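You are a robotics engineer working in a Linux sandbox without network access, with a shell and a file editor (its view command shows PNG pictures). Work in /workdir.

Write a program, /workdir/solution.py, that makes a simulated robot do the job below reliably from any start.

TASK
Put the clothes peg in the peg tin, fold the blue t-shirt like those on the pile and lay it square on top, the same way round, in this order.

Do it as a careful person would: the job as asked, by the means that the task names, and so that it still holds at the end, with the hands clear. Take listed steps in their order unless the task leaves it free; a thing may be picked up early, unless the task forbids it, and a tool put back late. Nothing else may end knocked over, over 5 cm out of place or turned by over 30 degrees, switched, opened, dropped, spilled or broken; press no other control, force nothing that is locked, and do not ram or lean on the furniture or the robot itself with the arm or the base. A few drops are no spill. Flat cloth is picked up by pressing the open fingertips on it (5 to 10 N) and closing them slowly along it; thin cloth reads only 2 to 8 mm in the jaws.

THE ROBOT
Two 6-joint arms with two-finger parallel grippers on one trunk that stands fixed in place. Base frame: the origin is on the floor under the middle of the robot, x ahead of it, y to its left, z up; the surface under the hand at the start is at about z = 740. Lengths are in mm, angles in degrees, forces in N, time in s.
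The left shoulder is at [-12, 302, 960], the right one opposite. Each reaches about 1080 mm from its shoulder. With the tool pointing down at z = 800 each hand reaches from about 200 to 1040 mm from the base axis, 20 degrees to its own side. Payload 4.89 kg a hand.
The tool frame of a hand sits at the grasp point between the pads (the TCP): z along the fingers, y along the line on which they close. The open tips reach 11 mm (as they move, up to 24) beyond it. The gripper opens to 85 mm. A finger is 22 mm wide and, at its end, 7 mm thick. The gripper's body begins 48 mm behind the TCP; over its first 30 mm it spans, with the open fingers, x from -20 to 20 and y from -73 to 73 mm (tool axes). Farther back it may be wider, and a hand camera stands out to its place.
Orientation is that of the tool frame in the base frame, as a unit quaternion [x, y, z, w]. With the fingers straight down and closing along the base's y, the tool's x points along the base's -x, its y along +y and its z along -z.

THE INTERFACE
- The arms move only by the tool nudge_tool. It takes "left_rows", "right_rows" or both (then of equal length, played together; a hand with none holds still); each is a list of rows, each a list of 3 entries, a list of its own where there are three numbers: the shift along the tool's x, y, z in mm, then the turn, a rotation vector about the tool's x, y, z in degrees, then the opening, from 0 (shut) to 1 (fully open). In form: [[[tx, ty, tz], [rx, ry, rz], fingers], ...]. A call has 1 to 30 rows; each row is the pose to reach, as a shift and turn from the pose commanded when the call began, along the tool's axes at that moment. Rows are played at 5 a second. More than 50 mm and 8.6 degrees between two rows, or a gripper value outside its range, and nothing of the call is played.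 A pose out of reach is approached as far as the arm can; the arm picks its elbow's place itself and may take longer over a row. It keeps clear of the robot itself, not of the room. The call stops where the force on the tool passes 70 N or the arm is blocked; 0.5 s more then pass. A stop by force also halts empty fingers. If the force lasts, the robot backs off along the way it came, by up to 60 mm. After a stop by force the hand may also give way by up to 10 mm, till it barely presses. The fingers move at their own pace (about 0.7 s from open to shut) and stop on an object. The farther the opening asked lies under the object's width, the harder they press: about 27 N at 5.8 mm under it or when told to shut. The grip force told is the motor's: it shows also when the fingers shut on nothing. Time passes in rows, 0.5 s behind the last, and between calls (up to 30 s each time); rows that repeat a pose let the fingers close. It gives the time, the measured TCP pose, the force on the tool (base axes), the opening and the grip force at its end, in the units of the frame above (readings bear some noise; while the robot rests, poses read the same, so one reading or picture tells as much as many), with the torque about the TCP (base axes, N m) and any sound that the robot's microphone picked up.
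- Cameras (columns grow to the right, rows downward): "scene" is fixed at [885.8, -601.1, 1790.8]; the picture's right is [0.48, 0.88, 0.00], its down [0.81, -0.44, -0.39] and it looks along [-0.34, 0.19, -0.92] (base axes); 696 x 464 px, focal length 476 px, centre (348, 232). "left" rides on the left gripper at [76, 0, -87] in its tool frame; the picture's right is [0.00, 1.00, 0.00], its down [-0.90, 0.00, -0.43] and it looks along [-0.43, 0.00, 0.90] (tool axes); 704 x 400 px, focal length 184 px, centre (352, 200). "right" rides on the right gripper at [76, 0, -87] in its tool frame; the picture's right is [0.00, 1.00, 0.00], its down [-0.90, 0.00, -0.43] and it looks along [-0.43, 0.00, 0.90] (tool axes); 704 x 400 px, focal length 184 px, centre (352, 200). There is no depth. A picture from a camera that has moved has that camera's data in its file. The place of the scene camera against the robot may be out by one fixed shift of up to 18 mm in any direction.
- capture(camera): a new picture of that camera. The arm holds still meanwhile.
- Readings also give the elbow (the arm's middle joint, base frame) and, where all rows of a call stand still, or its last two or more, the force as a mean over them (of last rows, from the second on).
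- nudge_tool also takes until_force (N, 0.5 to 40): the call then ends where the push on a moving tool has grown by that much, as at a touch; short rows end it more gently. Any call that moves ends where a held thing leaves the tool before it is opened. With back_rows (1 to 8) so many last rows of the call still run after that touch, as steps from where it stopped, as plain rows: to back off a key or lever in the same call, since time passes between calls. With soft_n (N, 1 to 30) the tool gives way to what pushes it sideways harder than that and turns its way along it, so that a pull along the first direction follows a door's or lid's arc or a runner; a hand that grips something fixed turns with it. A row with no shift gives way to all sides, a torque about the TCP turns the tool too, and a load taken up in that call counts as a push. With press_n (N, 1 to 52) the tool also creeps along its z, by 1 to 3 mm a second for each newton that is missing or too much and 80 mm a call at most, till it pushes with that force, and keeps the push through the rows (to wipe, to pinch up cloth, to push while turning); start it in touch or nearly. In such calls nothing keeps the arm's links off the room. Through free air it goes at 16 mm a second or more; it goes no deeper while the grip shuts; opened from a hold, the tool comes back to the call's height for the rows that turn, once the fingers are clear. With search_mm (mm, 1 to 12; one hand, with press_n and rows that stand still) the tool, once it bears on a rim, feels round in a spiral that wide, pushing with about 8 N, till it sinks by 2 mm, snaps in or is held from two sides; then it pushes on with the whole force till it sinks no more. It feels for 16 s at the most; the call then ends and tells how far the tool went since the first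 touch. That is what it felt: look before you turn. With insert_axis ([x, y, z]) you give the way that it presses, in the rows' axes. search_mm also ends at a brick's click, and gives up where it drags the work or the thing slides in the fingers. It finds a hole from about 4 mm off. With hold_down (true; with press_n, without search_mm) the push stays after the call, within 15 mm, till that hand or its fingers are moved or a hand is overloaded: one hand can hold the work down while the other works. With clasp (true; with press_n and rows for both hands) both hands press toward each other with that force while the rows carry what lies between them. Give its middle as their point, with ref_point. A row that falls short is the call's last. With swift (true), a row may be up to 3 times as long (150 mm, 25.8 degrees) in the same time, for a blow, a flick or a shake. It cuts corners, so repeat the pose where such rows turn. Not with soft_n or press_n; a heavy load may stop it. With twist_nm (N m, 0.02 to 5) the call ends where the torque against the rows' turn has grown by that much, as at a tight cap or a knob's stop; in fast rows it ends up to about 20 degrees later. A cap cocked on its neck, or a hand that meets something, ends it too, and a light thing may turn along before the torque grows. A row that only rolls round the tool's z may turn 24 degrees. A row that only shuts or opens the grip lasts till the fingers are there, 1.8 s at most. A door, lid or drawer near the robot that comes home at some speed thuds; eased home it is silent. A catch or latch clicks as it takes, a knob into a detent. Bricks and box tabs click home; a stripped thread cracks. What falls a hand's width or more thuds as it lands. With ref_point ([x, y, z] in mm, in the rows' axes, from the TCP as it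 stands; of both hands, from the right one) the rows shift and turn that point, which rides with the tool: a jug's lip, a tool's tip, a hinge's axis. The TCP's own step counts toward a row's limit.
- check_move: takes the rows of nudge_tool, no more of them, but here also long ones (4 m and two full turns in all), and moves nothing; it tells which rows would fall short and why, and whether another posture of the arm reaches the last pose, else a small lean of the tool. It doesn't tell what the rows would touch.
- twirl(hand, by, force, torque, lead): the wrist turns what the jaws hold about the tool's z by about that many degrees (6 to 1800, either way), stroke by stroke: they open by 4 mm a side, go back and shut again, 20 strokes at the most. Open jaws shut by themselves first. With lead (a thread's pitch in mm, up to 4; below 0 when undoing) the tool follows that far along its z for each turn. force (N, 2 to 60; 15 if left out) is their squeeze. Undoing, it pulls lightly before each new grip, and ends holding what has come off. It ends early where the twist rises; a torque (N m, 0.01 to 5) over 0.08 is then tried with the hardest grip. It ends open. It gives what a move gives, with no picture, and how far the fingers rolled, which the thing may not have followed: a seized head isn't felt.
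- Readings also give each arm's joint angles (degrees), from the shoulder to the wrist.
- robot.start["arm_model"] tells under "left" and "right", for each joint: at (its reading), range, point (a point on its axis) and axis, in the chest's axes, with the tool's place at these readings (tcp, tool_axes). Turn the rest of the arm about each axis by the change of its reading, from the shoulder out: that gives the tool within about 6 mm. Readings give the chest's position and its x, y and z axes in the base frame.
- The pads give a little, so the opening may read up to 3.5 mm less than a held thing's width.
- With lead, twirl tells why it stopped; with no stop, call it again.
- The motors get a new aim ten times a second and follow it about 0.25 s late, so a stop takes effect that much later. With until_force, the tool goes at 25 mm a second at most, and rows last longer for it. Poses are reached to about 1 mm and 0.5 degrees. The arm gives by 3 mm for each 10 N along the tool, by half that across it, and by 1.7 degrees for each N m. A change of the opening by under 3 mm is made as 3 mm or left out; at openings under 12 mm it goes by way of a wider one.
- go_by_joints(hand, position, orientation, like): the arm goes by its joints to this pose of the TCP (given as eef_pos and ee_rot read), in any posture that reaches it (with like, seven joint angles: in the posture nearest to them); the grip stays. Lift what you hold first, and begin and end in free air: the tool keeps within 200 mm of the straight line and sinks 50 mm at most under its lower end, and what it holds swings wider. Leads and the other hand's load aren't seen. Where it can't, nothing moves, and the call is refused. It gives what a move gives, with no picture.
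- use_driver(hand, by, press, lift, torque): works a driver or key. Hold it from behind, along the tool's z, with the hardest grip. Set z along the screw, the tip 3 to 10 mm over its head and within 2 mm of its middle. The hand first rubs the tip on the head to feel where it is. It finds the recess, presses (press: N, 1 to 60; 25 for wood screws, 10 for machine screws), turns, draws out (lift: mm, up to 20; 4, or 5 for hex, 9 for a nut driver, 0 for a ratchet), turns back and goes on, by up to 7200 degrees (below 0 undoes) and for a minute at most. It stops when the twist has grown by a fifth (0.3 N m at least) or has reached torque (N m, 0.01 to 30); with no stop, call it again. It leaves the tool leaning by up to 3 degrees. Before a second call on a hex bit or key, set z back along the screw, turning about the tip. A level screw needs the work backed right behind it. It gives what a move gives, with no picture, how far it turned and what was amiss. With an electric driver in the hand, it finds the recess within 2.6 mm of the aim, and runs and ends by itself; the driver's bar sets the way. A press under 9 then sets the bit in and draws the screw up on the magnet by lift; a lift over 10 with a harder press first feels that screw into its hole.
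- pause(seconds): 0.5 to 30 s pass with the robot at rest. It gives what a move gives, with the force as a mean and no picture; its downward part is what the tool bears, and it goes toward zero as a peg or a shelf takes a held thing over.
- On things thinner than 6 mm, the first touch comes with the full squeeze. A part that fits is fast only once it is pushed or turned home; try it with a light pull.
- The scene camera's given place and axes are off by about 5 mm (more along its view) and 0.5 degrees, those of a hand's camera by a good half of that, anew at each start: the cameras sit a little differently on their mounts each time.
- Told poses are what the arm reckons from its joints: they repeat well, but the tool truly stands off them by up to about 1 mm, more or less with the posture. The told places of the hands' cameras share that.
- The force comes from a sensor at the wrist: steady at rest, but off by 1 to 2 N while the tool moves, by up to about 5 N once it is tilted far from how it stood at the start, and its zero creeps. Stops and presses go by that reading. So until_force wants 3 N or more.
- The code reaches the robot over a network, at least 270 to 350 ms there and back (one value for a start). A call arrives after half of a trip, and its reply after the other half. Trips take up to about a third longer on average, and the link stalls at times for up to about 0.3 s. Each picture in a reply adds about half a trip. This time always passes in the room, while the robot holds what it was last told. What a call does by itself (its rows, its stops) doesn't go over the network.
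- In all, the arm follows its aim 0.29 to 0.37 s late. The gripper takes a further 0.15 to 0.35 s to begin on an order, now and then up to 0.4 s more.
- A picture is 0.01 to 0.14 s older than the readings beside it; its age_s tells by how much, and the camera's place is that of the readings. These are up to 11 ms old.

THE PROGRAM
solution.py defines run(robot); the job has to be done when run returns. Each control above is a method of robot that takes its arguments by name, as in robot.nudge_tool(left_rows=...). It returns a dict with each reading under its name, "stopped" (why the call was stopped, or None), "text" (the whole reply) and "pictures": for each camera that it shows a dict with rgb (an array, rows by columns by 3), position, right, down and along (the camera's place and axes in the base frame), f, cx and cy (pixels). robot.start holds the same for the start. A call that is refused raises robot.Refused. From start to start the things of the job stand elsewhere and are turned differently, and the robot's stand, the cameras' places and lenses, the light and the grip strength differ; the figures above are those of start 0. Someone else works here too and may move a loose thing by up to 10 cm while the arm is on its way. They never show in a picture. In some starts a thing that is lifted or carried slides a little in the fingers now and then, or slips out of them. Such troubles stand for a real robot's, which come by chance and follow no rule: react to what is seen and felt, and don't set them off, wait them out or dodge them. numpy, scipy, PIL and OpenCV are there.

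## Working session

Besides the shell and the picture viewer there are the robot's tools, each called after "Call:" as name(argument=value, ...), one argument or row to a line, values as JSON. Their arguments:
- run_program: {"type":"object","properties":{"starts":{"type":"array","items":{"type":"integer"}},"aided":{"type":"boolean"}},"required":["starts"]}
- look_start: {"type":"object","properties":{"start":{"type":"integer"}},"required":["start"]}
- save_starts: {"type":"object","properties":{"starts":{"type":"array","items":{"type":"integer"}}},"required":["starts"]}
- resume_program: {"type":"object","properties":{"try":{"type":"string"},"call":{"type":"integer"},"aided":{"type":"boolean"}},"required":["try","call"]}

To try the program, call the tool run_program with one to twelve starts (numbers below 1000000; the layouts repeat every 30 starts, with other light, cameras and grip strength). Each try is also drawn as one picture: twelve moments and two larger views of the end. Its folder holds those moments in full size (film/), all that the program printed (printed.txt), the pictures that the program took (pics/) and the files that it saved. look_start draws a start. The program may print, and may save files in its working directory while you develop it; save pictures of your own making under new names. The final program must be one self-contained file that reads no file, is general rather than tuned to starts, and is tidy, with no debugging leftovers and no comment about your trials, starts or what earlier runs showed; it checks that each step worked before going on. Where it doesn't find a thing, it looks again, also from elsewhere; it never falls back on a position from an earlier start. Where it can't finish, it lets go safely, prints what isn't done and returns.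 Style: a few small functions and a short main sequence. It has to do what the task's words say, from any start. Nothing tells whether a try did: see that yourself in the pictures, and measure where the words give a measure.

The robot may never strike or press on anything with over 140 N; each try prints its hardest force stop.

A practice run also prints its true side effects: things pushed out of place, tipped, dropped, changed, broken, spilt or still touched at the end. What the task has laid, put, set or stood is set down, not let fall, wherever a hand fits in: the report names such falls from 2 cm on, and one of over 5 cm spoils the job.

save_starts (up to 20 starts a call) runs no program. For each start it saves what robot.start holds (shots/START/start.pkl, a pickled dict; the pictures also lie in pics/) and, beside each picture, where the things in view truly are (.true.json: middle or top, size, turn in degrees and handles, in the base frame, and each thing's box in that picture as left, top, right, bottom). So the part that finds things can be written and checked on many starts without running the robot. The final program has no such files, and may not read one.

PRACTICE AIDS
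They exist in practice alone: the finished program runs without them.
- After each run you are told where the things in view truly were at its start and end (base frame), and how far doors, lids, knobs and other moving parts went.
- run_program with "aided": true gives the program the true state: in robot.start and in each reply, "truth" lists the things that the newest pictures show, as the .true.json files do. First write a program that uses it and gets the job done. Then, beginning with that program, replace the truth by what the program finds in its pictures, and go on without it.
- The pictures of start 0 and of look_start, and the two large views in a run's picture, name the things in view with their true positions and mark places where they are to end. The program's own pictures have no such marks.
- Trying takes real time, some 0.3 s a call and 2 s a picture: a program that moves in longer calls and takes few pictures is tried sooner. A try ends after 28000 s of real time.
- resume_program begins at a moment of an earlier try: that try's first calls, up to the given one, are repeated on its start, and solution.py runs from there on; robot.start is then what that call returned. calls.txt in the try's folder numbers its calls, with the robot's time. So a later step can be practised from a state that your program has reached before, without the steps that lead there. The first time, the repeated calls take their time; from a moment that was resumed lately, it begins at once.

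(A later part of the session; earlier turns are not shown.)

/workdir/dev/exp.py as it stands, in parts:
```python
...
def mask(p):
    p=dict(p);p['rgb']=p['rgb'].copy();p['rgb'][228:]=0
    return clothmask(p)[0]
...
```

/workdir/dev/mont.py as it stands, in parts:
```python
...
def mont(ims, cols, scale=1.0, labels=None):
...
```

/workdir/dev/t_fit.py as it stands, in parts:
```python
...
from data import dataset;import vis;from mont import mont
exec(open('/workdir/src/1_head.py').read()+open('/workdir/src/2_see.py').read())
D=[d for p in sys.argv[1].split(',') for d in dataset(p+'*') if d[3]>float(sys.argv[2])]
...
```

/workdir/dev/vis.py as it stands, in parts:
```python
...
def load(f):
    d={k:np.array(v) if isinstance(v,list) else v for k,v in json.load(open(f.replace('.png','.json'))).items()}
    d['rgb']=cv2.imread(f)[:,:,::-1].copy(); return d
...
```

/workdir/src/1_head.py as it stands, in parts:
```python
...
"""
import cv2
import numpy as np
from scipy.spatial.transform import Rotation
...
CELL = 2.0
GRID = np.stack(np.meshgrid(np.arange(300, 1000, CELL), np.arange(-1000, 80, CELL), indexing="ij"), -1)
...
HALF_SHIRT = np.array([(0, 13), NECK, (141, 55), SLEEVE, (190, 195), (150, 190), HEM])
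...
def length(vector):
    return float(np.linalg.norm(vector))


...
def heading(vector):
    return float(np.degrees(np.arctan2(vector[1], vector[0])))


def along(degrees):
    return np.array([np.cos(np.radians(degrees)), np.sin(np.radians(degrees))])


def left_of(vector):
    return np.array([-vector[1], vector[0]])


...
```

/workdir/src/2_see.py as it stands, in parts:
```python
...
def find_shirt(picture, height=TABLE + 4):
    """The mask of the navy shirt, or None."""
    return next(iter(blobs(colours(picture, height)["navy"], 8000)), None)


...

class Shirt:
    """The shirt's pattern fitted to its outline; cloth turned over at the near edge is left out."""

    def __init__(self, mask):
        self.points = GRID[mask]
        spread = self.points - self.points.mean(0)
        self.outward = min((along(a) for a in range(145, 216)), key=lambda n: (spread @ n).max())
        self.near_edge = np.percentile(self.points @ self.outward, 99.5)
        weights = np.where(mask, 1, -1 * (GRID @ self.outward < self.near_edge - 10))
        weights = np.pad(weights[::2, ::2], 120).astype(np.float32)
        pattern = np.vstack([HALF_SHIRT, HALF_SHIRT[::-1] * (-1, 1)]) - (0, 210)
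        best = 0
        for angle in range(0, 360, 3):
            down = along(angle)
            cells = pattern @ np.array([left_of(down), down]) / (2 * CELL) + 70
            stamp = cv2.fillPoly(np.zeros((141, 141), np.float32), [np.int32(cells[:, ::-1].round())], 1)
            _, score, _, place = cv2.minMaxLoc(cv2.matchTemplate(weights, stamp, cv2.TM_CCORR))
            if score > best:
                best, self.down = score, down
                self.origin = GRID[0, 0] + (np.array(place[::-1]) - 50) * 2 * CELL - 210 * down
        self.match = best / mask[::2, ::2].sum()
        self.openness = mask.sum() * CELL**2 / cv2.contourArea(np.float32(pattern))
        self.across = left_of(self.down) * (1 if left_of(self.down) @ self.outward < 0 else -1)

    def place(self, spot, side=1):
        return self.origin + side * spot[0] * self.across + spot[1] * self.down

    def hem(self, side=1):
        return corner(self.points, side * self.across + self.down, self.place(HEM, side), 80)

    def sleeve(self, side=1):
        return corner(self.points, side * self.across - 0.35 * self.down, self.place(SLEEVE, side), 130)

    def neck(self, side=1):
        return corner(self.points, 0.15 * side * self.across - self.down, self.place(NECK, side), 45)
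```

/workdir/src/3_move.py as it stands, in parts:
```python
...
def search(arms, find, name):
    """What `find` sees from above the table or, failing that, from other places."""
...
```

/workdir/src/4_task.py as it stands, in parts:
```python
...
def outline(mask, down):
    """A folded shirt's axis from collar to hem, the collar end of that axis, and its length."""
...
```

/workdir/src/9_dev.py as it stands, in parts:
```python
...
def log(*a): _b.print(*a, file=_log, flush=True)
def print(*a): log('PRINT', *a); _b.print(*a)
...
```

View /tmp/a.png

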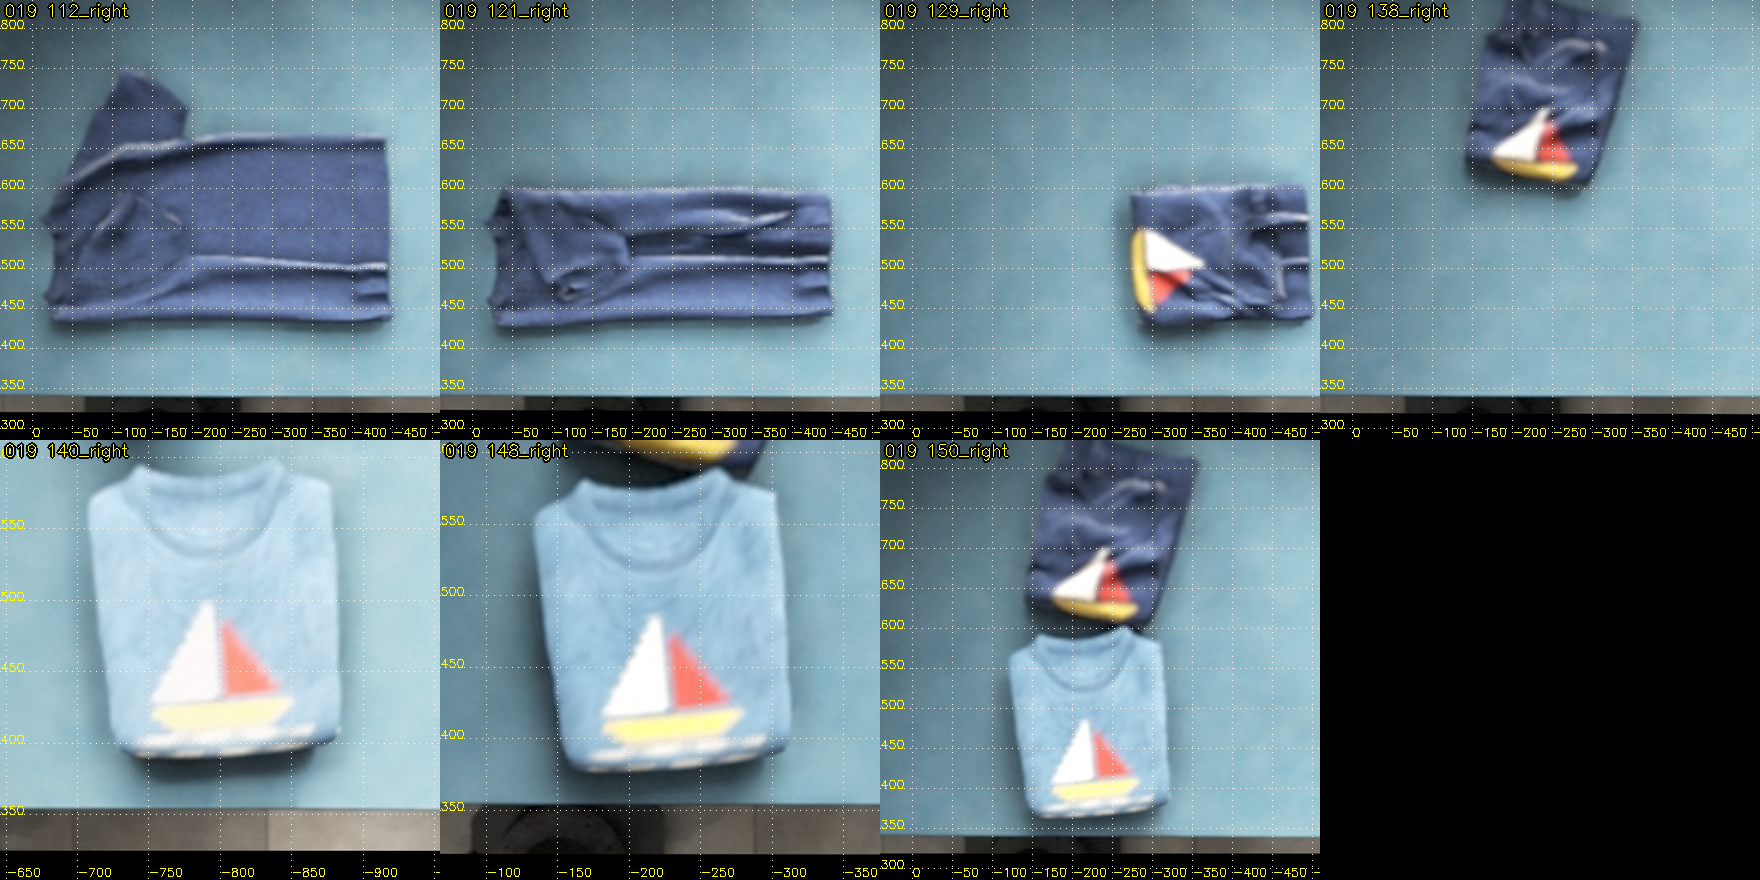

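```bash
cd /workdir && cat > dev/ds.py <<'E'
"""dataset of 'state' pictures with truth from aided logs"""
import sys,glob,re,ast;sys.path.insert(0,'/workdir/dev')
import vis,numpy as np
def dataset(runs,kinds=('state',)):
    out=[]
    for r in runs:
        for d in sorted(glob.glob(f'/workdir/runs/{r}_start*')):
            fs=sorted(f for f in glob.glob(d+'/pics/*.png') if '/000_' not in f);k=-1;last=None;prev=''
            for l in open(d+'/log.txt'):
                if ' cap ' in l:
                    k+=1;m=re.search(r'(\[\[.*\]\]) (\[.*\])',l);T=(np.array(ast.literal_eval(m[1]),float),np.array(ast.literal_eval(m[2]))) if m else None
                m=re.search(r'pinch<(\w+)',l)
                if m: prev=m[1]
                if l.startswith('R ') and l.split()[1] in kinds and T is not None:
                    if last is None or abs(last-T[0]).max()>8: out.append(dict(f=fs[k],corners=T[0],neck=T[1],prev=prev,name=r[-2:]+'/'+d.split('start')[1]+'/'+fs[k][-13:-10]))
                    last=T[0]
    return out
E
cat > dev/t_fit2.py <<'E'
import sys,glob,time;sys.path.insert(0,'/workdir/dev')
from ds import *;from pv import *
exec(''.join(open(f).read() for f in sorted(glob.glob('/workdir/src/[1-2]_*.py'))))
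ims=[];names=[];n=0
for e in dataset(sys.argv[1].split(',')):
    p=load(e['f']);m=find_shirt(p)
    if m.sum()*4<0.38*135000: continue
    t0=time.time();s=Shirt(m);C=e['corners'][:,:2];o=[]
    for side in (1,-1):
        try:
            h,sl=s.hem(side),s.sleeve(side)
            err=min(max(length(h-C[a]),length(sl-C[b])) for a,b in((0,3),(1,2)))
        except Setback: err=999
        o.append(round(err))
    n+=1
    print(e['name'],e['prev'][:9],f'{s.match:.2f} {s.openness:.2f} {getattr(s,"stretch",1)}',round(heading(s.down)),o,'BAD' if o[0]>45 else '')
    if o[0]>45 or len(sys.argv)>2:
        cx,cy,half,res=590,-250,310,2.0;im=pv(e['f'],744,cx,cy,half,res)
        px=lambda q:(int((cy+half-q[1])/res),int((cx+half-q[0])/res))
        P=[s.place(q,1) for q in HALF_SHIRT]+[s.place(q,-1) for q in HALF_SHIRT[::-1]]
        cv2.polylines(im,[np.int32([px(q) for q in P])],True,(0,255,0),1)
        for i,c in enumerate(C): cv2.circle(im,px(c),4,(0,0,255) if i<2 else (0,255,255),-1)
        ims.append(im);names.append(e['name']+f' {s.match:.2f} {s.openness:.2f}')
print(n,len(ims),time.time()-t0)
if ims: cv2.imwrite('/tmp/a.png',mont(ims[:30],6,1,names[:30]))
E
python - <<'E'
s=open('/workdir/src/2_see.py').read()
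a=s.index('class Shirt:');b=s.index('    def hem(')
s=s[:a]+'''class Shirt:
    """The shirt's pattern fitted to its outline.

    Cloth turned over at the near edge is left out, and pleats may shorten the pattern.
    """

    def __init__(self, mask):
        self.points = GRID[mask]
        spread = self.points - self.points.mean(0)
        self.outward = min((along(a) for a in range(145, 216)), key=lambda n: (spread @ n).max())
        self.near_edge = np.percentile(self.points @ self.outward, 99.5)
        weights = np.where(mask, 1, np.where(GRID @ self.outward < self.near_edge - 10, -1, -0.1))
        weights = np.pad(weights[::2, ::2], 120, constant_values=-0.1).astype(np.float32)
        pattern = np.vstack([HALF_SHIRT, HALF_SHIRT[::-1] * (-1, 1)])
        best = 0
        for angle, stretch in product(range(0, 360, 3), (1, 0.92, 0.84)):
            down = along(angle)
            cells = (pattern - (0, 210)) @ np.array([left_of(down), stretch * down]) / (2 * CELL) + 70
            stamp = cv2.fillPoly(np.zeros((141, 141), np.float32), [np.int32(cells[:, ::-1].round())], 1)
            _, score, _, place = cv2.minMaxLoc(cv2.matchTemplate(weights, stamp, cv2.TM_CCORR))
            if score > best:
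                best, self.down, self.stretch = score, down, stretch
                self.origin = GRID[0, 0] + (np.array(place[::-1]) - 50) * 2 * CELL - 210 * stretch * down
        self.match = best / mask[::2, ::2].sum()
        self.openness = mask.sum() * CELL**2 / cv2.contourArea(np.float32(pattern))
        self.across = left_of(self.down) * (1 if left_of(self.down) @ self.outward < 0 else -1)

    def place(self, spot, side=1):
        return self.origin + side * spot[0] * self.across + spot[1] * self.stretch * self.down

'''+s[b:]
open('/workdir/src/2_see.py','w').write(s)
s=open('/workdir/src/1_head.py').read()
s=s.replace('import cv2\n','from itertools import product\n\nimport cv2\n')
open('/workdir/src/1_head.py','w').write(s)
E
python dev/t_fit2.py 017 2>/dev/null
```

```text
17/0/049 shake_out 0.85 0.58 0.84 129 [12, 999] 
17/0/062 spread_by 0.93 0.95 0.92 99 [9, 23] 
17/1/083 shake_out 0.86 0.67 1 -12 [3, 36] 
17/1/095 spread_by 0.90 0.98 1 -93 [46, 12] BAD
17/1/107 spread_by 0.95 0.97 1 -87 [41, 50] 
17/10/085 shake_out 0.92 0.76 1 -3 [7, 14] 
17/10/097 spread_by 0.91 0.99 0.92 -90 [16, 17] 
17/13/051 shake_out 0.77 0.53 0.84 129 [31, 999] 
17/13/064 spread_by 0.88 0.86 0.92 111 [65, 24] BAD
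17/13/076 spread_by 0.87 0.83 0.92 69 [38, 100] 
17/13/097 spread_by 0.92 0.84 0.92 111 [52, 999] BAD
17/14/047 shake_out 0.82 0.55 0.84 126 [7, 999] 
17/14/060 spread_by 0.92 0.94 0.92 93 [13, 23] 
17/14/072 spread_by 0.89 0.87 0.92 99 [31, 22] 
17/14/084 spread_by 0.89 0.86 0.84 90 [33, 37] 
17/14/096 spread_by 0.94 0.96 1 18 [13, 14] 
17/18/047 shake_out 0.85 0.64 1 -9 [11, 25] 
17/18/060 spread_by 0.93 0.93 0.92 -87 [24, 25] 
17/18/072 spread_by 0.88 0.77 0.84 -84 [7, 28] 
17/18/083 spread_by 0.90 0.75 1 18 [26, 13] 
17/18/095 spread_by 0.92 0.88 0.92 -84 [23, 17] 
17/18/106 spread_by 0.90 0.95 0.92 -93 [26, 18] 
17/18/118 spread_by 0.93 0.94 0.92 -90 [25, 38] 
17/2/049 shake_out 0.89 0.58 0.84 138 [11, 999] 
17/2/062 spread_by 0.89 0.79 0.84 99 [35, 19] 
17/2/084 shake_out 0.92 0.68 0.84 -141 [17, 999] 
17/2/111 shake_out 0.90 0.65 0.84 -147 [14, 999] 
17/2/123 spread_by 0.90 0.84 0.84 -90 [36, 19] 
17/3/049 shake_out 0.88 0.56 0.84 135 [14, 999] 
17/3/062 spread_by 0.87 0.82 0.84 99 [17, 32] 
17/3/073 spread_by 0.91 0.79 1 3 [57, 25] BAD
17/3/085 spread_by 0.93 0.87 0.92 105 [17, 45] 
17/4/052 shake_out 0.90 0.66 0.92 132 [7, 999] 
17/4/065 spread_by 0.92 0.99 1 93 [17, 31] 
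17/5/051 shake_out 0.91 0.72 0.92 138 [7, 999] 
17/5/064 spread_by 0.90 0.88 0.84 87 [24, 21] 
17/5/076 spread_by 0.29 0.42 0.84 90 [999, 999] BAD
17/5/104 shake_out 0.88 0.66 0.92 141 [7, 999] 
17/5/115 spread_by 0.91 0.92 0.92 90 [31, 18] 
17/5/126 spread_by 0.93 0.94 0.92 93 [21, 30] 
17/6/069 shake_out 0.76 0.52 0.84 129 [32, 999] 
17/6/081 spread_by 0.90 0.92 0.92 117 [13, 35] 
17/7/049 shake_out 0.93 0.69 0.92 141 [11, 999] 
17/7/062 spread_by 0.89 0.87 0.84 96 [16, 9] 
17/7/073 spread_by 0.83 0.76 1 12 [55, 13] BAD
17/7/085 spread_by 0.87 0.74 0.84 -75 [217, 999] BAD
17/7/107 shake_out 0.82 0.52 0.92 123 [13, 999] 
17/7/118 spread_by 0.89 0.90 0.92 96 [20, 16] 
17/7/129 spread_by 0.87 0.89 0.92 102 [9, 16] 
49 7 0.37761688232421875
```

View /tmp/a.png

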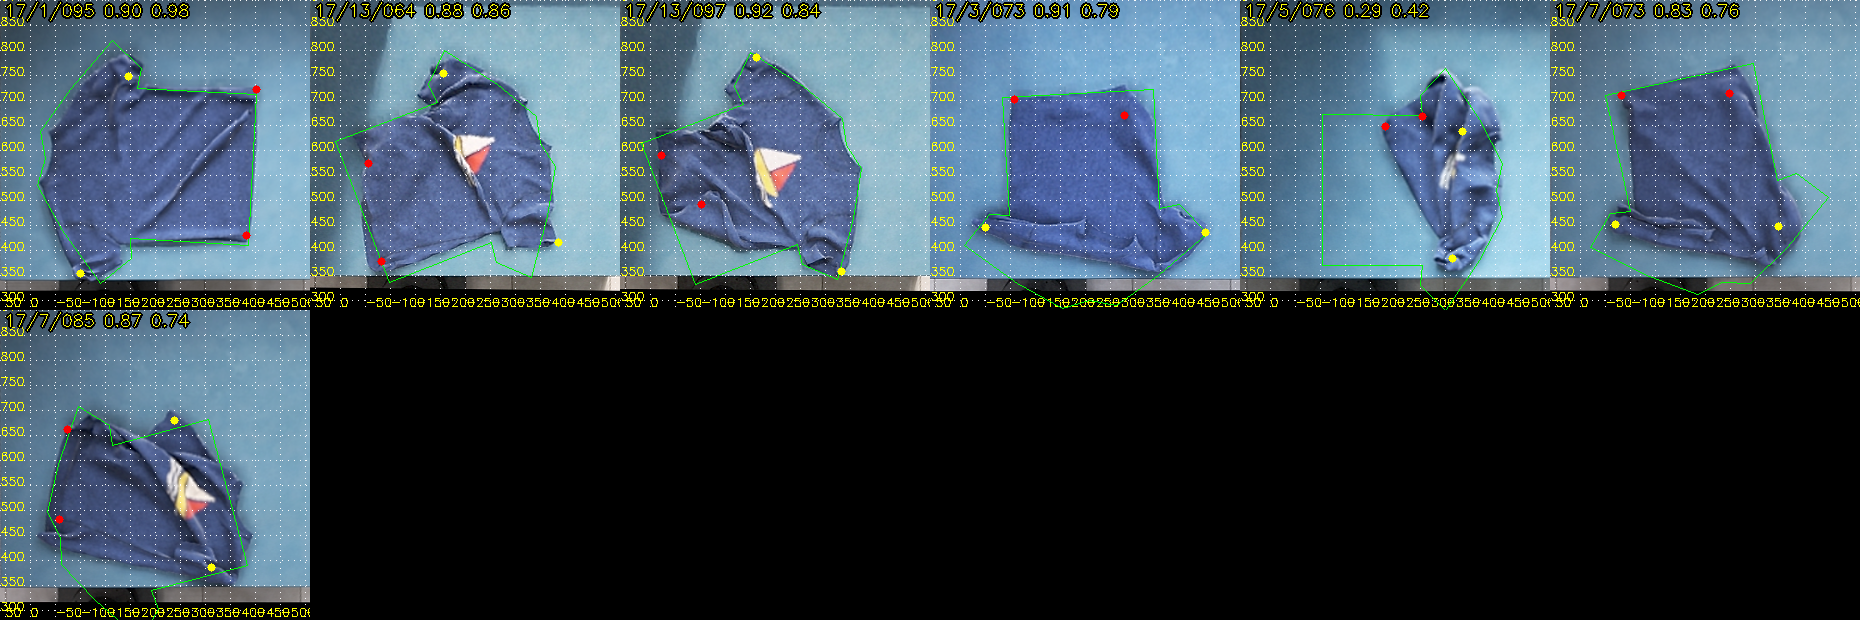

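```bash
cd /workdir; wc -l src/*; cat dev/build.sh; cat src/1_head.py src/2_see.py
```

```text
   69 src/1_head.py
  157 src/2_see.py
  187 src/3_move.py
  323 src/4_task.py
   35 src/9_dev.py
  771 total
#!/bin/bash
cd /workdir; cat src/[1-4]_*.py src/9_dev.py $1 > solution.py
"""Puts the clothes peg in its tin, then folds the blue t-shirt and lays it on the pile.

The shirt is spread out in the air, folded on the table and set down with both hands. The left
arm cannot reach the pile, so the pile is slid within its reach and then back to its place.

Lengths are in mm and angles in degrees, in the base frame. A pose is (x, y, z, yaw, lean x,
lean y): at yaw 0 the jaws close along y, and the lean tilts the fingers from straight down.
"""
from itertools import product

import cv2
import numpy as np
from scipy.spatial.transform import Rotation

TABLE = 740.0
SIDEBOARD = np.array([(590, 58, 902), (750, 110, 1120)])  # top corners of it and of its things
HANDS = ("left", "right")
SIDE = {"left": 1, "right": -1}
SHOULDER = {"left": np.array([60.0, 420.0, 960.0]), "right": np.array([60.0, -420.0, 960.0])}
YAW_RANGE = {"left": (-150, 100), "right": (-110, 125)}
REACH = 800  # from shoulder to wrist
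PARK = (420, 130, 1130, 0, 0, 0)
OVERVIEW = (620, -280, 1213, 0, 0, 0)

CELL = 2.0
GRID = np.stack(np.meshgrid(np.arange(300, 1000, CELL), np.arange(-1000, 80, CELL), indexing="ij"), -1)
FINGER_ROW = 228  # below this row a hand camera sees its own fingers

# Half of the flat shirt, as (across from its middle, down from its neck points).
NECK, SLEEVE, HEM = (54, 0), (243, 135), (151, 428)
HALF_SHIRT = np.array([(0, 13), NECK, (141, 55), SLEEVE, (190, 195), (150, 190), HEM])
FOLDED_WIDTH, FOLDED_LENGTH, PILE_HEIGHT = 186, 224, 42
HEM_WIDTH = 164  # the hidden half is folded narrower
# The sails and hull printed on a folded shirt, as (to the left, toward the collar) from its middle.
BOAT = ([(4, 7), (51, -65), (3, -65)], [(-2, -8), (-2, -65), (-45, -65)],
        [(52, -68), (-52, -68), (-38, -86), (38, -86)])


class Setback(Exception):
    """A step did not go as planned."""


def require(condition, complaint):
    if not condition:
        raise Setback(complaint)


def length(vector):
    return float(np.linalg.norm(vector))


def unit(vector):
    return np.asarray(vector, float) / (length(vector) + 1e-9)


def heading(vector):
    return float(np.degrees(np.arctan2(vector[1], vector[0])))


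def along(degrees):
    return np.array([np.cos(np.radians(degrees)), np.sin(np.radians(degrees))])


def left_of(vector):
    return np.array([-vector[1], vector[0]])


def wrap(degrees, period=360):
    return (degrees + period / 2) % period - period / 2


# ---------------------------------------------------------------------------------- seeing

def plan_view(picture, height):
    """The red, green and blue of a picture at the GRID's points on a level plane."""
    rays = np.dstack([GRID, np.full(GRID.shape[:2], height)]) - picture["position"]
    scale = picture["f"] / np.maximum(rays @ picture["along"], 1)
    columns = picture["cx"] - 0.5 + scale * (rays @ picture["right"])
    rows = picture["cy"] - 0.5 + scale * (rays @ picture["down"])
    rgb = np.asarray(picture["rgb"], np.float32)[:FINGER_ROW]
    plan = cv2.remap(rgb, columns.astype(np.float32), rows.astype(np.float32), cv2.INTER_LINEAR)
    return cv2.GaussianBlur(plan, (0, 0), 1).transpose(2, 0, 1)


def blobs(mask, least=100):
    """The mask's connected patches of at least that area, largest first, their holes filled."""
    borders = cv2.findContours(mask.astype(np.uint8), cv2.RETR_EXTERNAL, cv2.CHAIN_APPROX_SIMPLE)[0]
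    borders = [b for b in borders if cv2.contourArea(b) * CELL**2 >= least]
    return [cv2.fillPoly(np.zeros(mask.shape, np.uint8), [b], 1) > 0
            for b in sorted(borders, key=cv2.contourArea, reverse=True)]


def colours(picture, height):
    """Masks of what is navy, yellow and red on the blue table."""
    red, green, blue = plan_view(picture, height)
    bluish = (blue - red > 0.2 * (blue + 8)) & (blue > 22)
    require(bluish.sum() > 1000, "the table is not in view")
    table = cv2.fillConvexPoly(np.zeros(red.shape, np.uint8),
                               cv2.convexHull(cv2.findNonZero(blobs(bluish)[0].astype(np.uint8))), 1) > 0
    hue = (green - red) / np.maximum(blue - red, 1)
    navy = bluish & (hue < 0.62 * np.percentile(hue[bluish], 70))
    navy = cv2.morphologyEx(navy.astype(np.uint8), cv2.MORPH_OPEN, np.ones((3, 3))) > 0
    return {"navy": navy & table,
            "yellow": table & (green > 1.12 * blue + 4) & (red > 1.05 * blue) & (green > 0.66 * red),
            "red": table & (red > 1.25 * green + 4) & (red > 1.15 * blue) & (green < 1.5 * blue + 20)}


def long_axis(points):
    """The direction in which points spread most, with their length and width."""
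    spreads, directions = np.linalg.eigh(np.cov(points.T))
    return directions[:, 1], *np.sqrt(12 * spreads[::-1])


def find_sails(picture, height):
    return [GRID[b].mean(0) for b in blobs(colours(picture, height)["red"], 400) if b.sum() * CELL**2 < 2500]


def match_boat(red, sail, angle):
    """How well the printed boat fits round its red sail at that heading, and its shirt's middle."""
    axes = np.array([left_of(along(angle)), along(angle)])
    spots = sail + (np.dstack(np.meshgrid(np.arange(-55, 91), np.arange(-54, 76)))) @ axes
    cells = np.float32((spots - GRID[0, 0]) / CELL)
    stamp = np.zeros((110, 126), np.float32)
    for shape in BOAT:
        cv2.fillConvexPoly(stamp, np.int32(shape) + (63, 92), 1)
    fits = cv2.matchTemplate(cv2.remap(red, cells[..., 1], cells[..., 0], cv2.INTER_LINEAR), stamp, cv2.TM_CCOEFF_NORMED)
    _, fit, _, (column, row) = cv2.minMaxLoc(fits)
    return fit, angle, spots[row + 92, column + 63]


def find_pile(picture, height=TABLE + PILE_HEIGHT):
    """The middle of the pile and the way to its collar, from the print on its top shirt."""
    red = plan_view(picture, height)[0]
    for sail in sorted(find_sails(picture, height), key=lambda sail: sail[1]):
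        rough = max(match_boat(red, sail, angle)[:2] for angle in range(0, 360, 6))[1]
        fit, angle, middle = max(match_boat(red, sail, rough + turn) for turn in np.arange(-4, 4.1, 0.5))
        if fit > 0.7:
            return middle, along(angle)
    return None


def find_pegs(picture, height=TABLE + 14):
    """Yellow things of a peg's size as (middle, heading), those least like a shirt's print first."""
    masks = colours(picture, height)
    sails = find_sails(picture, height)
    shirt = np.any(blobs(masks["navy"], 8000) + [np.zeros_like(masks["navy"])], axis=0)
    to_shirt = cv2.distanceTransform(np.uint8(~shirt), cv2.DIST_L2, 3)
    pegs = []
    yellow = cv2.morphologyEx(masks["yellow"].astype(np.uint8), cv2.MORPH_CLOSE, np.ones((5, 5)))
    for blob in sorted(blobs(yellow, 300), key=lambda b: -to_shirt[b].mean()):
        points = GRID[blob]
        axis, size, width = long_axis(points)
        ends = np.percentile(points @ axis, (1, 99))
        middle = points.mean(0) + axis * (ends.mean() - points.mean(0) @ axis)
        printed = shirt[blob].mean() > 0.5 or any(length(middle - sail) < 65 for sail in sails)
        if 45 < size < 90 and width < 36 and not printed:
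            pegs.append((middle, heading(axis)))
    return pegs


def find_tin(picture):
    """The middle of the round red tin's rim, or None."""
    for blob in blobs(colours(picture, TABLE + 50)["red"], 4000):
        middle, radius = cv2.minEnclosingCircle(GRID[blob].astype(np.float32))
        if 40 < radius < 90:
            return np.array(middle)
    return None


def find_shirt(picture, height=TABLE + 4):
    """The mask of the navy shirt, or None."""
    return next(iter(blobs(colours(picture, height)["navy"], 8000)), None)


def corner(points, direction, near=None, within=60):
    """The point that lies farthest in a direction, of those near a place if one is given."""
    if near is not None:
        points = points[np.linalg.norm(points - near, axis=1) < within]
    require(len(points), "the shirt's outline is not where it should be")
    return points[np.argmax(points @ direction)]


def inside_corner(points, tip, depth=18):
    """Where to pinch a corner of the cloth, and the heading of the ridge to raise there."""
    inward = unit(points[np.linalg.norm(points - tip, axis=1) < 45].mean(0) - tip)
    return tip + depth * inward, heading(inward)


class Shirt:
    """The shirt's pattern fitted to its outline.

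    Cloth turned over at the near edge is left out, and pleats may shorten the pattern.
    """

    def __init__(self, mask):
        self.points = GRID[mask]
        spread = self.points - self.points.mean(0)
        self.outward = min((along(a) for a in range(145, 216)), key=lambda n: (spread @ n).max())
        self.near_edge = np.percentile(self.points @ self.outward, 99.5)
        weights = np.where(mask, 1, np.where(GRID @ self.outward < self.near_edge - 10, -1, -0.1))
        weights = np.pad(weights[::2, ::2], 120, constant_values=-0.1).astype(np.float32)
        pattern = np.vstack([HALF_SHIRT, HALF_SHIRT[::-1] * (-1, 1)])
        best = 0
        for angle, stretch in product(range(0, 360, 3), (1, 0.92, 0.84)):
            down = along(angle)
            cells = (pattern - (0, 210)) @ np.array([left_of(down), stretch * down]) / (2 * CELL) + 70
            stamp = cv2.fillPoly(np.zeros((141, 141), np.float32), [np.int32(cells[:, ::-1].round())], 1)
            _, score, _, place = cv2.minMaxLoc(cv2.matchTemplate(weights, stamp, cv2.TM_CCORR))
            if score > best:
                best, self.down, self.stretch = score, down, stretch
                self.origin = GRID[0, 0] + (np.array(place[::-1]) - 50) * 2 * CELL - 210 * stretch * down
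        self.match = best / mask[::2, ::2].sum()
        self.openness = mask.sum() * CELL**2 / cv2.contourArea(np.float32(pattern))
        self.across = left_of(self.down) * (1 if left_of(self.down) @ self.outward < 0 else -1)

    def place(self, spot, side=1):
        return self.origin + side * spot[0] * self.across + spot[1] * self.stretch * self.down

    def hem(self, side=1):
        return corner(self.points, side * self.across + self.down, self.place(HEM, side), 80)

    def sleeve(self, side=1):
        return corner(self.points, side * self.across - 0.35 * self.down, self.place(SLEEVE, side), 130)

    def neck(self, side=1):
        return corner(self.points, 0.15 * side * self.across - self.down, self.place(NECK, side), 45)
```

```bash
cd /workdir; cat src/3_move.py
```

```text
# ---------------------------------------------------------------------------------- moving

def rotation(pose):
    lean = Rotation.from_rotvec([pose[5], -pose[4], 0], degrees=True)
    return lean * Rotation.from_euler("z", pose[3], degrees=True) * Rotation.from_quat([0, 1, 0, 0])


def arm_shape(hand, pose):
    """Balls (x, y, z, radius) that cover an arm, and its stretch from shoulder to wrist."""
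    camera_side, closing, axis = rotation(pose).as_matrix().T
    tcp = np.asarray(pose[:3], float)
    wrist3 = tcp - 242 * axis
    out = (wrist3 - SHOULDER[hand])[:2]
    ahead = along(heading(out) + SIDE[hand] * np.degrees(np.arcsin(min(1, 127 / length(out)))))
    across = np.append(left_of(ahead), 0)
    wrist2 = wrist3 - 100 * unit(np.cross(axis, across))
    wrist1 = wrist2 + 127 * SIDE[hand] * across
    stretch = length(wrist1 - SHOULDER[hand])
    rise = np.arcsin((wrist1 - SHOULDER[hand])[2] / stretch)
    rise += np.arccos(min(1, (stretch**2 + 425**2 - 392**2) / (2 * 425 * stretch)))
    elbow = SHOULDER[hand] + 425 * np.append(np.cos(rise) * ahead, np.sin(rise))
    chain = [(*tcp, 22), (*(tcp - 70 * axis), 38), (*(tcp - 140 * axis), 45),
             (*(tcp - 262 * axis), 55), (*wrist2, 60), (*wrist1, 55), (*elbow, 60)]
    links = [np.linspace(a, b, 5) for a, b in zip(chain, chain[1:])]
    knuckles = [(*(tcp + side * 45 * closing - 62 * axis), 24) for side in (-1, 1)]
    return np.vstack(links + knuckles + [(*(tcp + 76 * camera_side - 92 * axis), 32)]), stretch


def gap_between(balls, others):
    apart = np.linalg.norm(balls[:, None, :3] - others[None, :, :3], axis=2)
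    return (apart - balls[:, None, 3] - others[None, :, 3]).min()


def gap_to_sideboard(balls):
    outside = np.maximum((SIDEBOARD[:, None] - balls[:, :3]) * (1, 1, -1), 0)
    return (np.linalg.norm(outside, axis=2) - balls[:, 3]).min()


def reaching(hand, pose):
    """The pose, leaning away from its shoulder as far as the arm needs to get there."""
    pose = np.array(pose, float)
    while arm_shape(hand, pose)[1] > REACH - 15 and length(pose[4:]) < 55:
        pose[4:] += 2 * unit(pose[:2] - SHOULDER[hand][:2])
    return pose


def raised(pose, by):
    return np.asarray(pose, float) + [0, 0, by, 0, 0, 0]


class Arms:
    """Both arms, moved by poses in the base frame."""

    def __init__(self, robot):
        self.robot = robot
        self.state = robot.start
        self.opening = {hand: 1 for hand in HANDS}

    def pose(self, hand):
        turn = Rotation.from_quat(self.state[hand + "_ee_rot"])
        axis = turn.apply([0, 0, 1])
        lean = unit(axis[:2]) * np.degrees(np.arccos(np.clip(-axis[2], -1, 1)))
        upright = Rotation.from_rotvec([lean[1], -lean[0], 0], degrees=True).inv() * turn
        return np.array([*self.state[hand + "_eef_pos"], heading(upright.apply([-1, 0, 0])), *lean])

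    def line(self):
        """The level line from the right hand to the left."""
        return self.pose("left")[:2] - self.pose("right")[:2]

    def holds(self, hand, least=1.5):
        return self.opening[hand] == 0 and self.state[hand + "_finger_gap"] > least

    def look(self, hand="right"):
        return self.robot.capture(camera=hand)["pictures"][hand]

    def play(self, paths, **options):
        """Plays equally long lists of (pose, opening); a stop that was not asked for is a setback."""
        for first in range(0, max(map(len, paths.values())), 30):
            rows = {}
            for hand, path in paths.items():
                now = self.pose(hand)
                back = rotation(now).inv()
                rows[hand + "_rows"] = [[back.apply(pose[:3] - now[:3]).tolist(),
                                         (back * rotation(pose)).as_rotvec(degrees=True).tolist(),
                                         float(opening)] for pose, opening in path[first:first + 30]]
            self.state = self.robot.nudge_tool(**rows, **options)
            self.opening.update({hand: rows[hand + "_rows"][-1][2] for hand in paths})
            if "as much as was asked" in (self.state["stopped"] or ""):
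                return
            require(not self.state["stopped"], self.state["stopped"])
            for hand, path in paths.items():
                short = length((self.pose(hand) - path[:first + 30][-1][0])[:3])
                require(short < 15 or "press_n" in options, f"the {hand} hand fell short")

    def move(self, ways, step=45, opening=None, **options):
        """Moves hands together through equally long lists of poses, by `step` mm a row at most."""
        ways = {hand: np.vstack([self.pose(hand), way]) for hand, way in ways.items()}
        legs = np.diff(list(ways.values()), axis=1)
        counts = np.maximum(np.linalg.norm(legs[..., :3], axis=2) / step,
                            np.linalg.norm(legs[..., 3:], axis=2) / 7.5).max(0).astype(int) + 1
        self.play({hand: [(pose, self.opening[hand] if opening is None else opening)
                          for a, b, count in zip(way, way[1:], counts)
                          for pose in np.linspace(a, b, count + 1)[1:]]
                   for hand, way in ways.items()}, **options)

    def jaws(self, hands, *openings, **options):
        self.play({hand: [(self.pose(hand), o) for o in openings] for hand in hands}, **options)


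def pinch_choices(hand, spot, ridge, ground, turn):
    """Reachable (cost, pose, balls) for a pinch that raises a ridge along about that heading."""
    low, high = YAW_RANGE[hand]
    choices = []
    for off in (0, -20, 20, -45, 45, 90):
        for yaw in wrap(ridge + off, 180) + np.array([-180, 0, 180]):
            for lean in (0, -12, 12, -22, 22, -34, 34) if low <= yaw <= high else ():
                pose = np.array([*spot, ground + 26 + abs(lean) / 8, yaw, *(lean * along(yaw))])
                balls, stretch = arm_shape(hand, pose)
                if max(stretch, arm_shape(hand, raised(pose, 60))[1]) < REACH and gap_to_sideboard(balls) > 15:
                    overturn = max(0, low - yaw - turn, yaw + turn - high)
                    choices.append((3 * abs(off) + abs(lean) + overturn + abs(yaw) / 20, pose, balls))
    return choices


def plan_pinches(arms, spots, ridge, ground=TABLE, turn=0):
    """The best poses for pinching at {hand: spot} with the arms clear of each other."""
    choices = [pinch_choices(hand, spots[hand], ridge, ground, turn) if hand in spots
               else [(0, None, arm_shape(hand, arms.pose(hand))[0])] for hand in HANDS]
    pairs = sorted(((a, b) for a in choices[0] for b in choices[1]), key=lambda p: p[0][0] + p[1][0])
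    pair = next((p for p in pairs if gap_between(p[0][2], p[1][2]) > 35), None)
    require(pair, "the cloth is out of reach")
    return {hand: choice[1] for hand, choice in zip(HANDS, pair) if hand in spots}


def pinch(arms, spots, ridge=None, opening=0.45, **plan):
    """Pinches up the cloth at {hand: spot}; with two hands the ridge runs from one to the other."""
    ridge = heading(spots["left"] - spots["right"]) if ridge is None else ridge
    poses = plan_pinches(arms, spots, ridge, **plan)
    arms.move({h: [reaching(h, raised(p, 170)), raised(p, 50), p] for h, p in poses.items()},
              step=np.array([45, 45, 20]), opening=opening)
    arms.jaws(poses, opening, opening / 2, 0, 0, press_n=7)
    for hand in poses:
        require(arms.holds(hand), f"the {hand} hand caught no cloth")


def let_go(arms, hands=HANDS, opening=0.4, wipes=None):
    """Opens the jaws and draws the hands up; on their way they can wipe the held edge down flat."""
    arms.jaws(hands, opening)
    ends = {h: arms.pose(h) + [*(wipes or {}).get(h, (0, 0)), 0, 0, 0, 0] for h in hands}
    arms.move({h: [reaching(h, raised(ends[h], by)) for by in (0, 40, 170)] for h in hands},
              step=np.array([12, 20, 45]))


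def carry(arms, way, width, **options):
    """Takes both hands, `width` apart, through (x, y, z, heading of their line) for their middle."""
    ways = {}
    for hand in HANDS:
        ways[hand] = []
        for x, y, z, angle in way:
            yaw = np.clip(arms.pose(hand)[3] + wrap(angle - heading(arms.line())), *YAW_RANGE[hand])
            outward = SIDE[hand] * along(angle)
            lean = -outward * max(0, 300 - width) / 8
            ways[hand].append(reaching(hand, (*((x, y) + outward * width / 2), z, yaw, *lean)))
    arms.move(ways, **options)


def overview(arms):
    arms.move({"left": [PARK], "right": [OVERVIEW]}, opening=1)
    return arms.look()


def look_down_on(arms, spot, height):
    """A picture from the right hand's camera, straight above a spot."""
    arms.move({"right": [(spot[0] + 76, spot[1], height, 0, 0, 0)]})
    return arms.look()


def search(arms, find, name):
    """What `find` sees from above the table or, failing that, from other places."""
    found = find(overview(arms))
    for spot in ((500, -600), (700, -150), (700, -750), (450, -150)):
        if found is None:
            found = find(look_down_on(arms, spot, 1150))
    require(found is not None, f"the {name} is not to be seen")
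    return found
```

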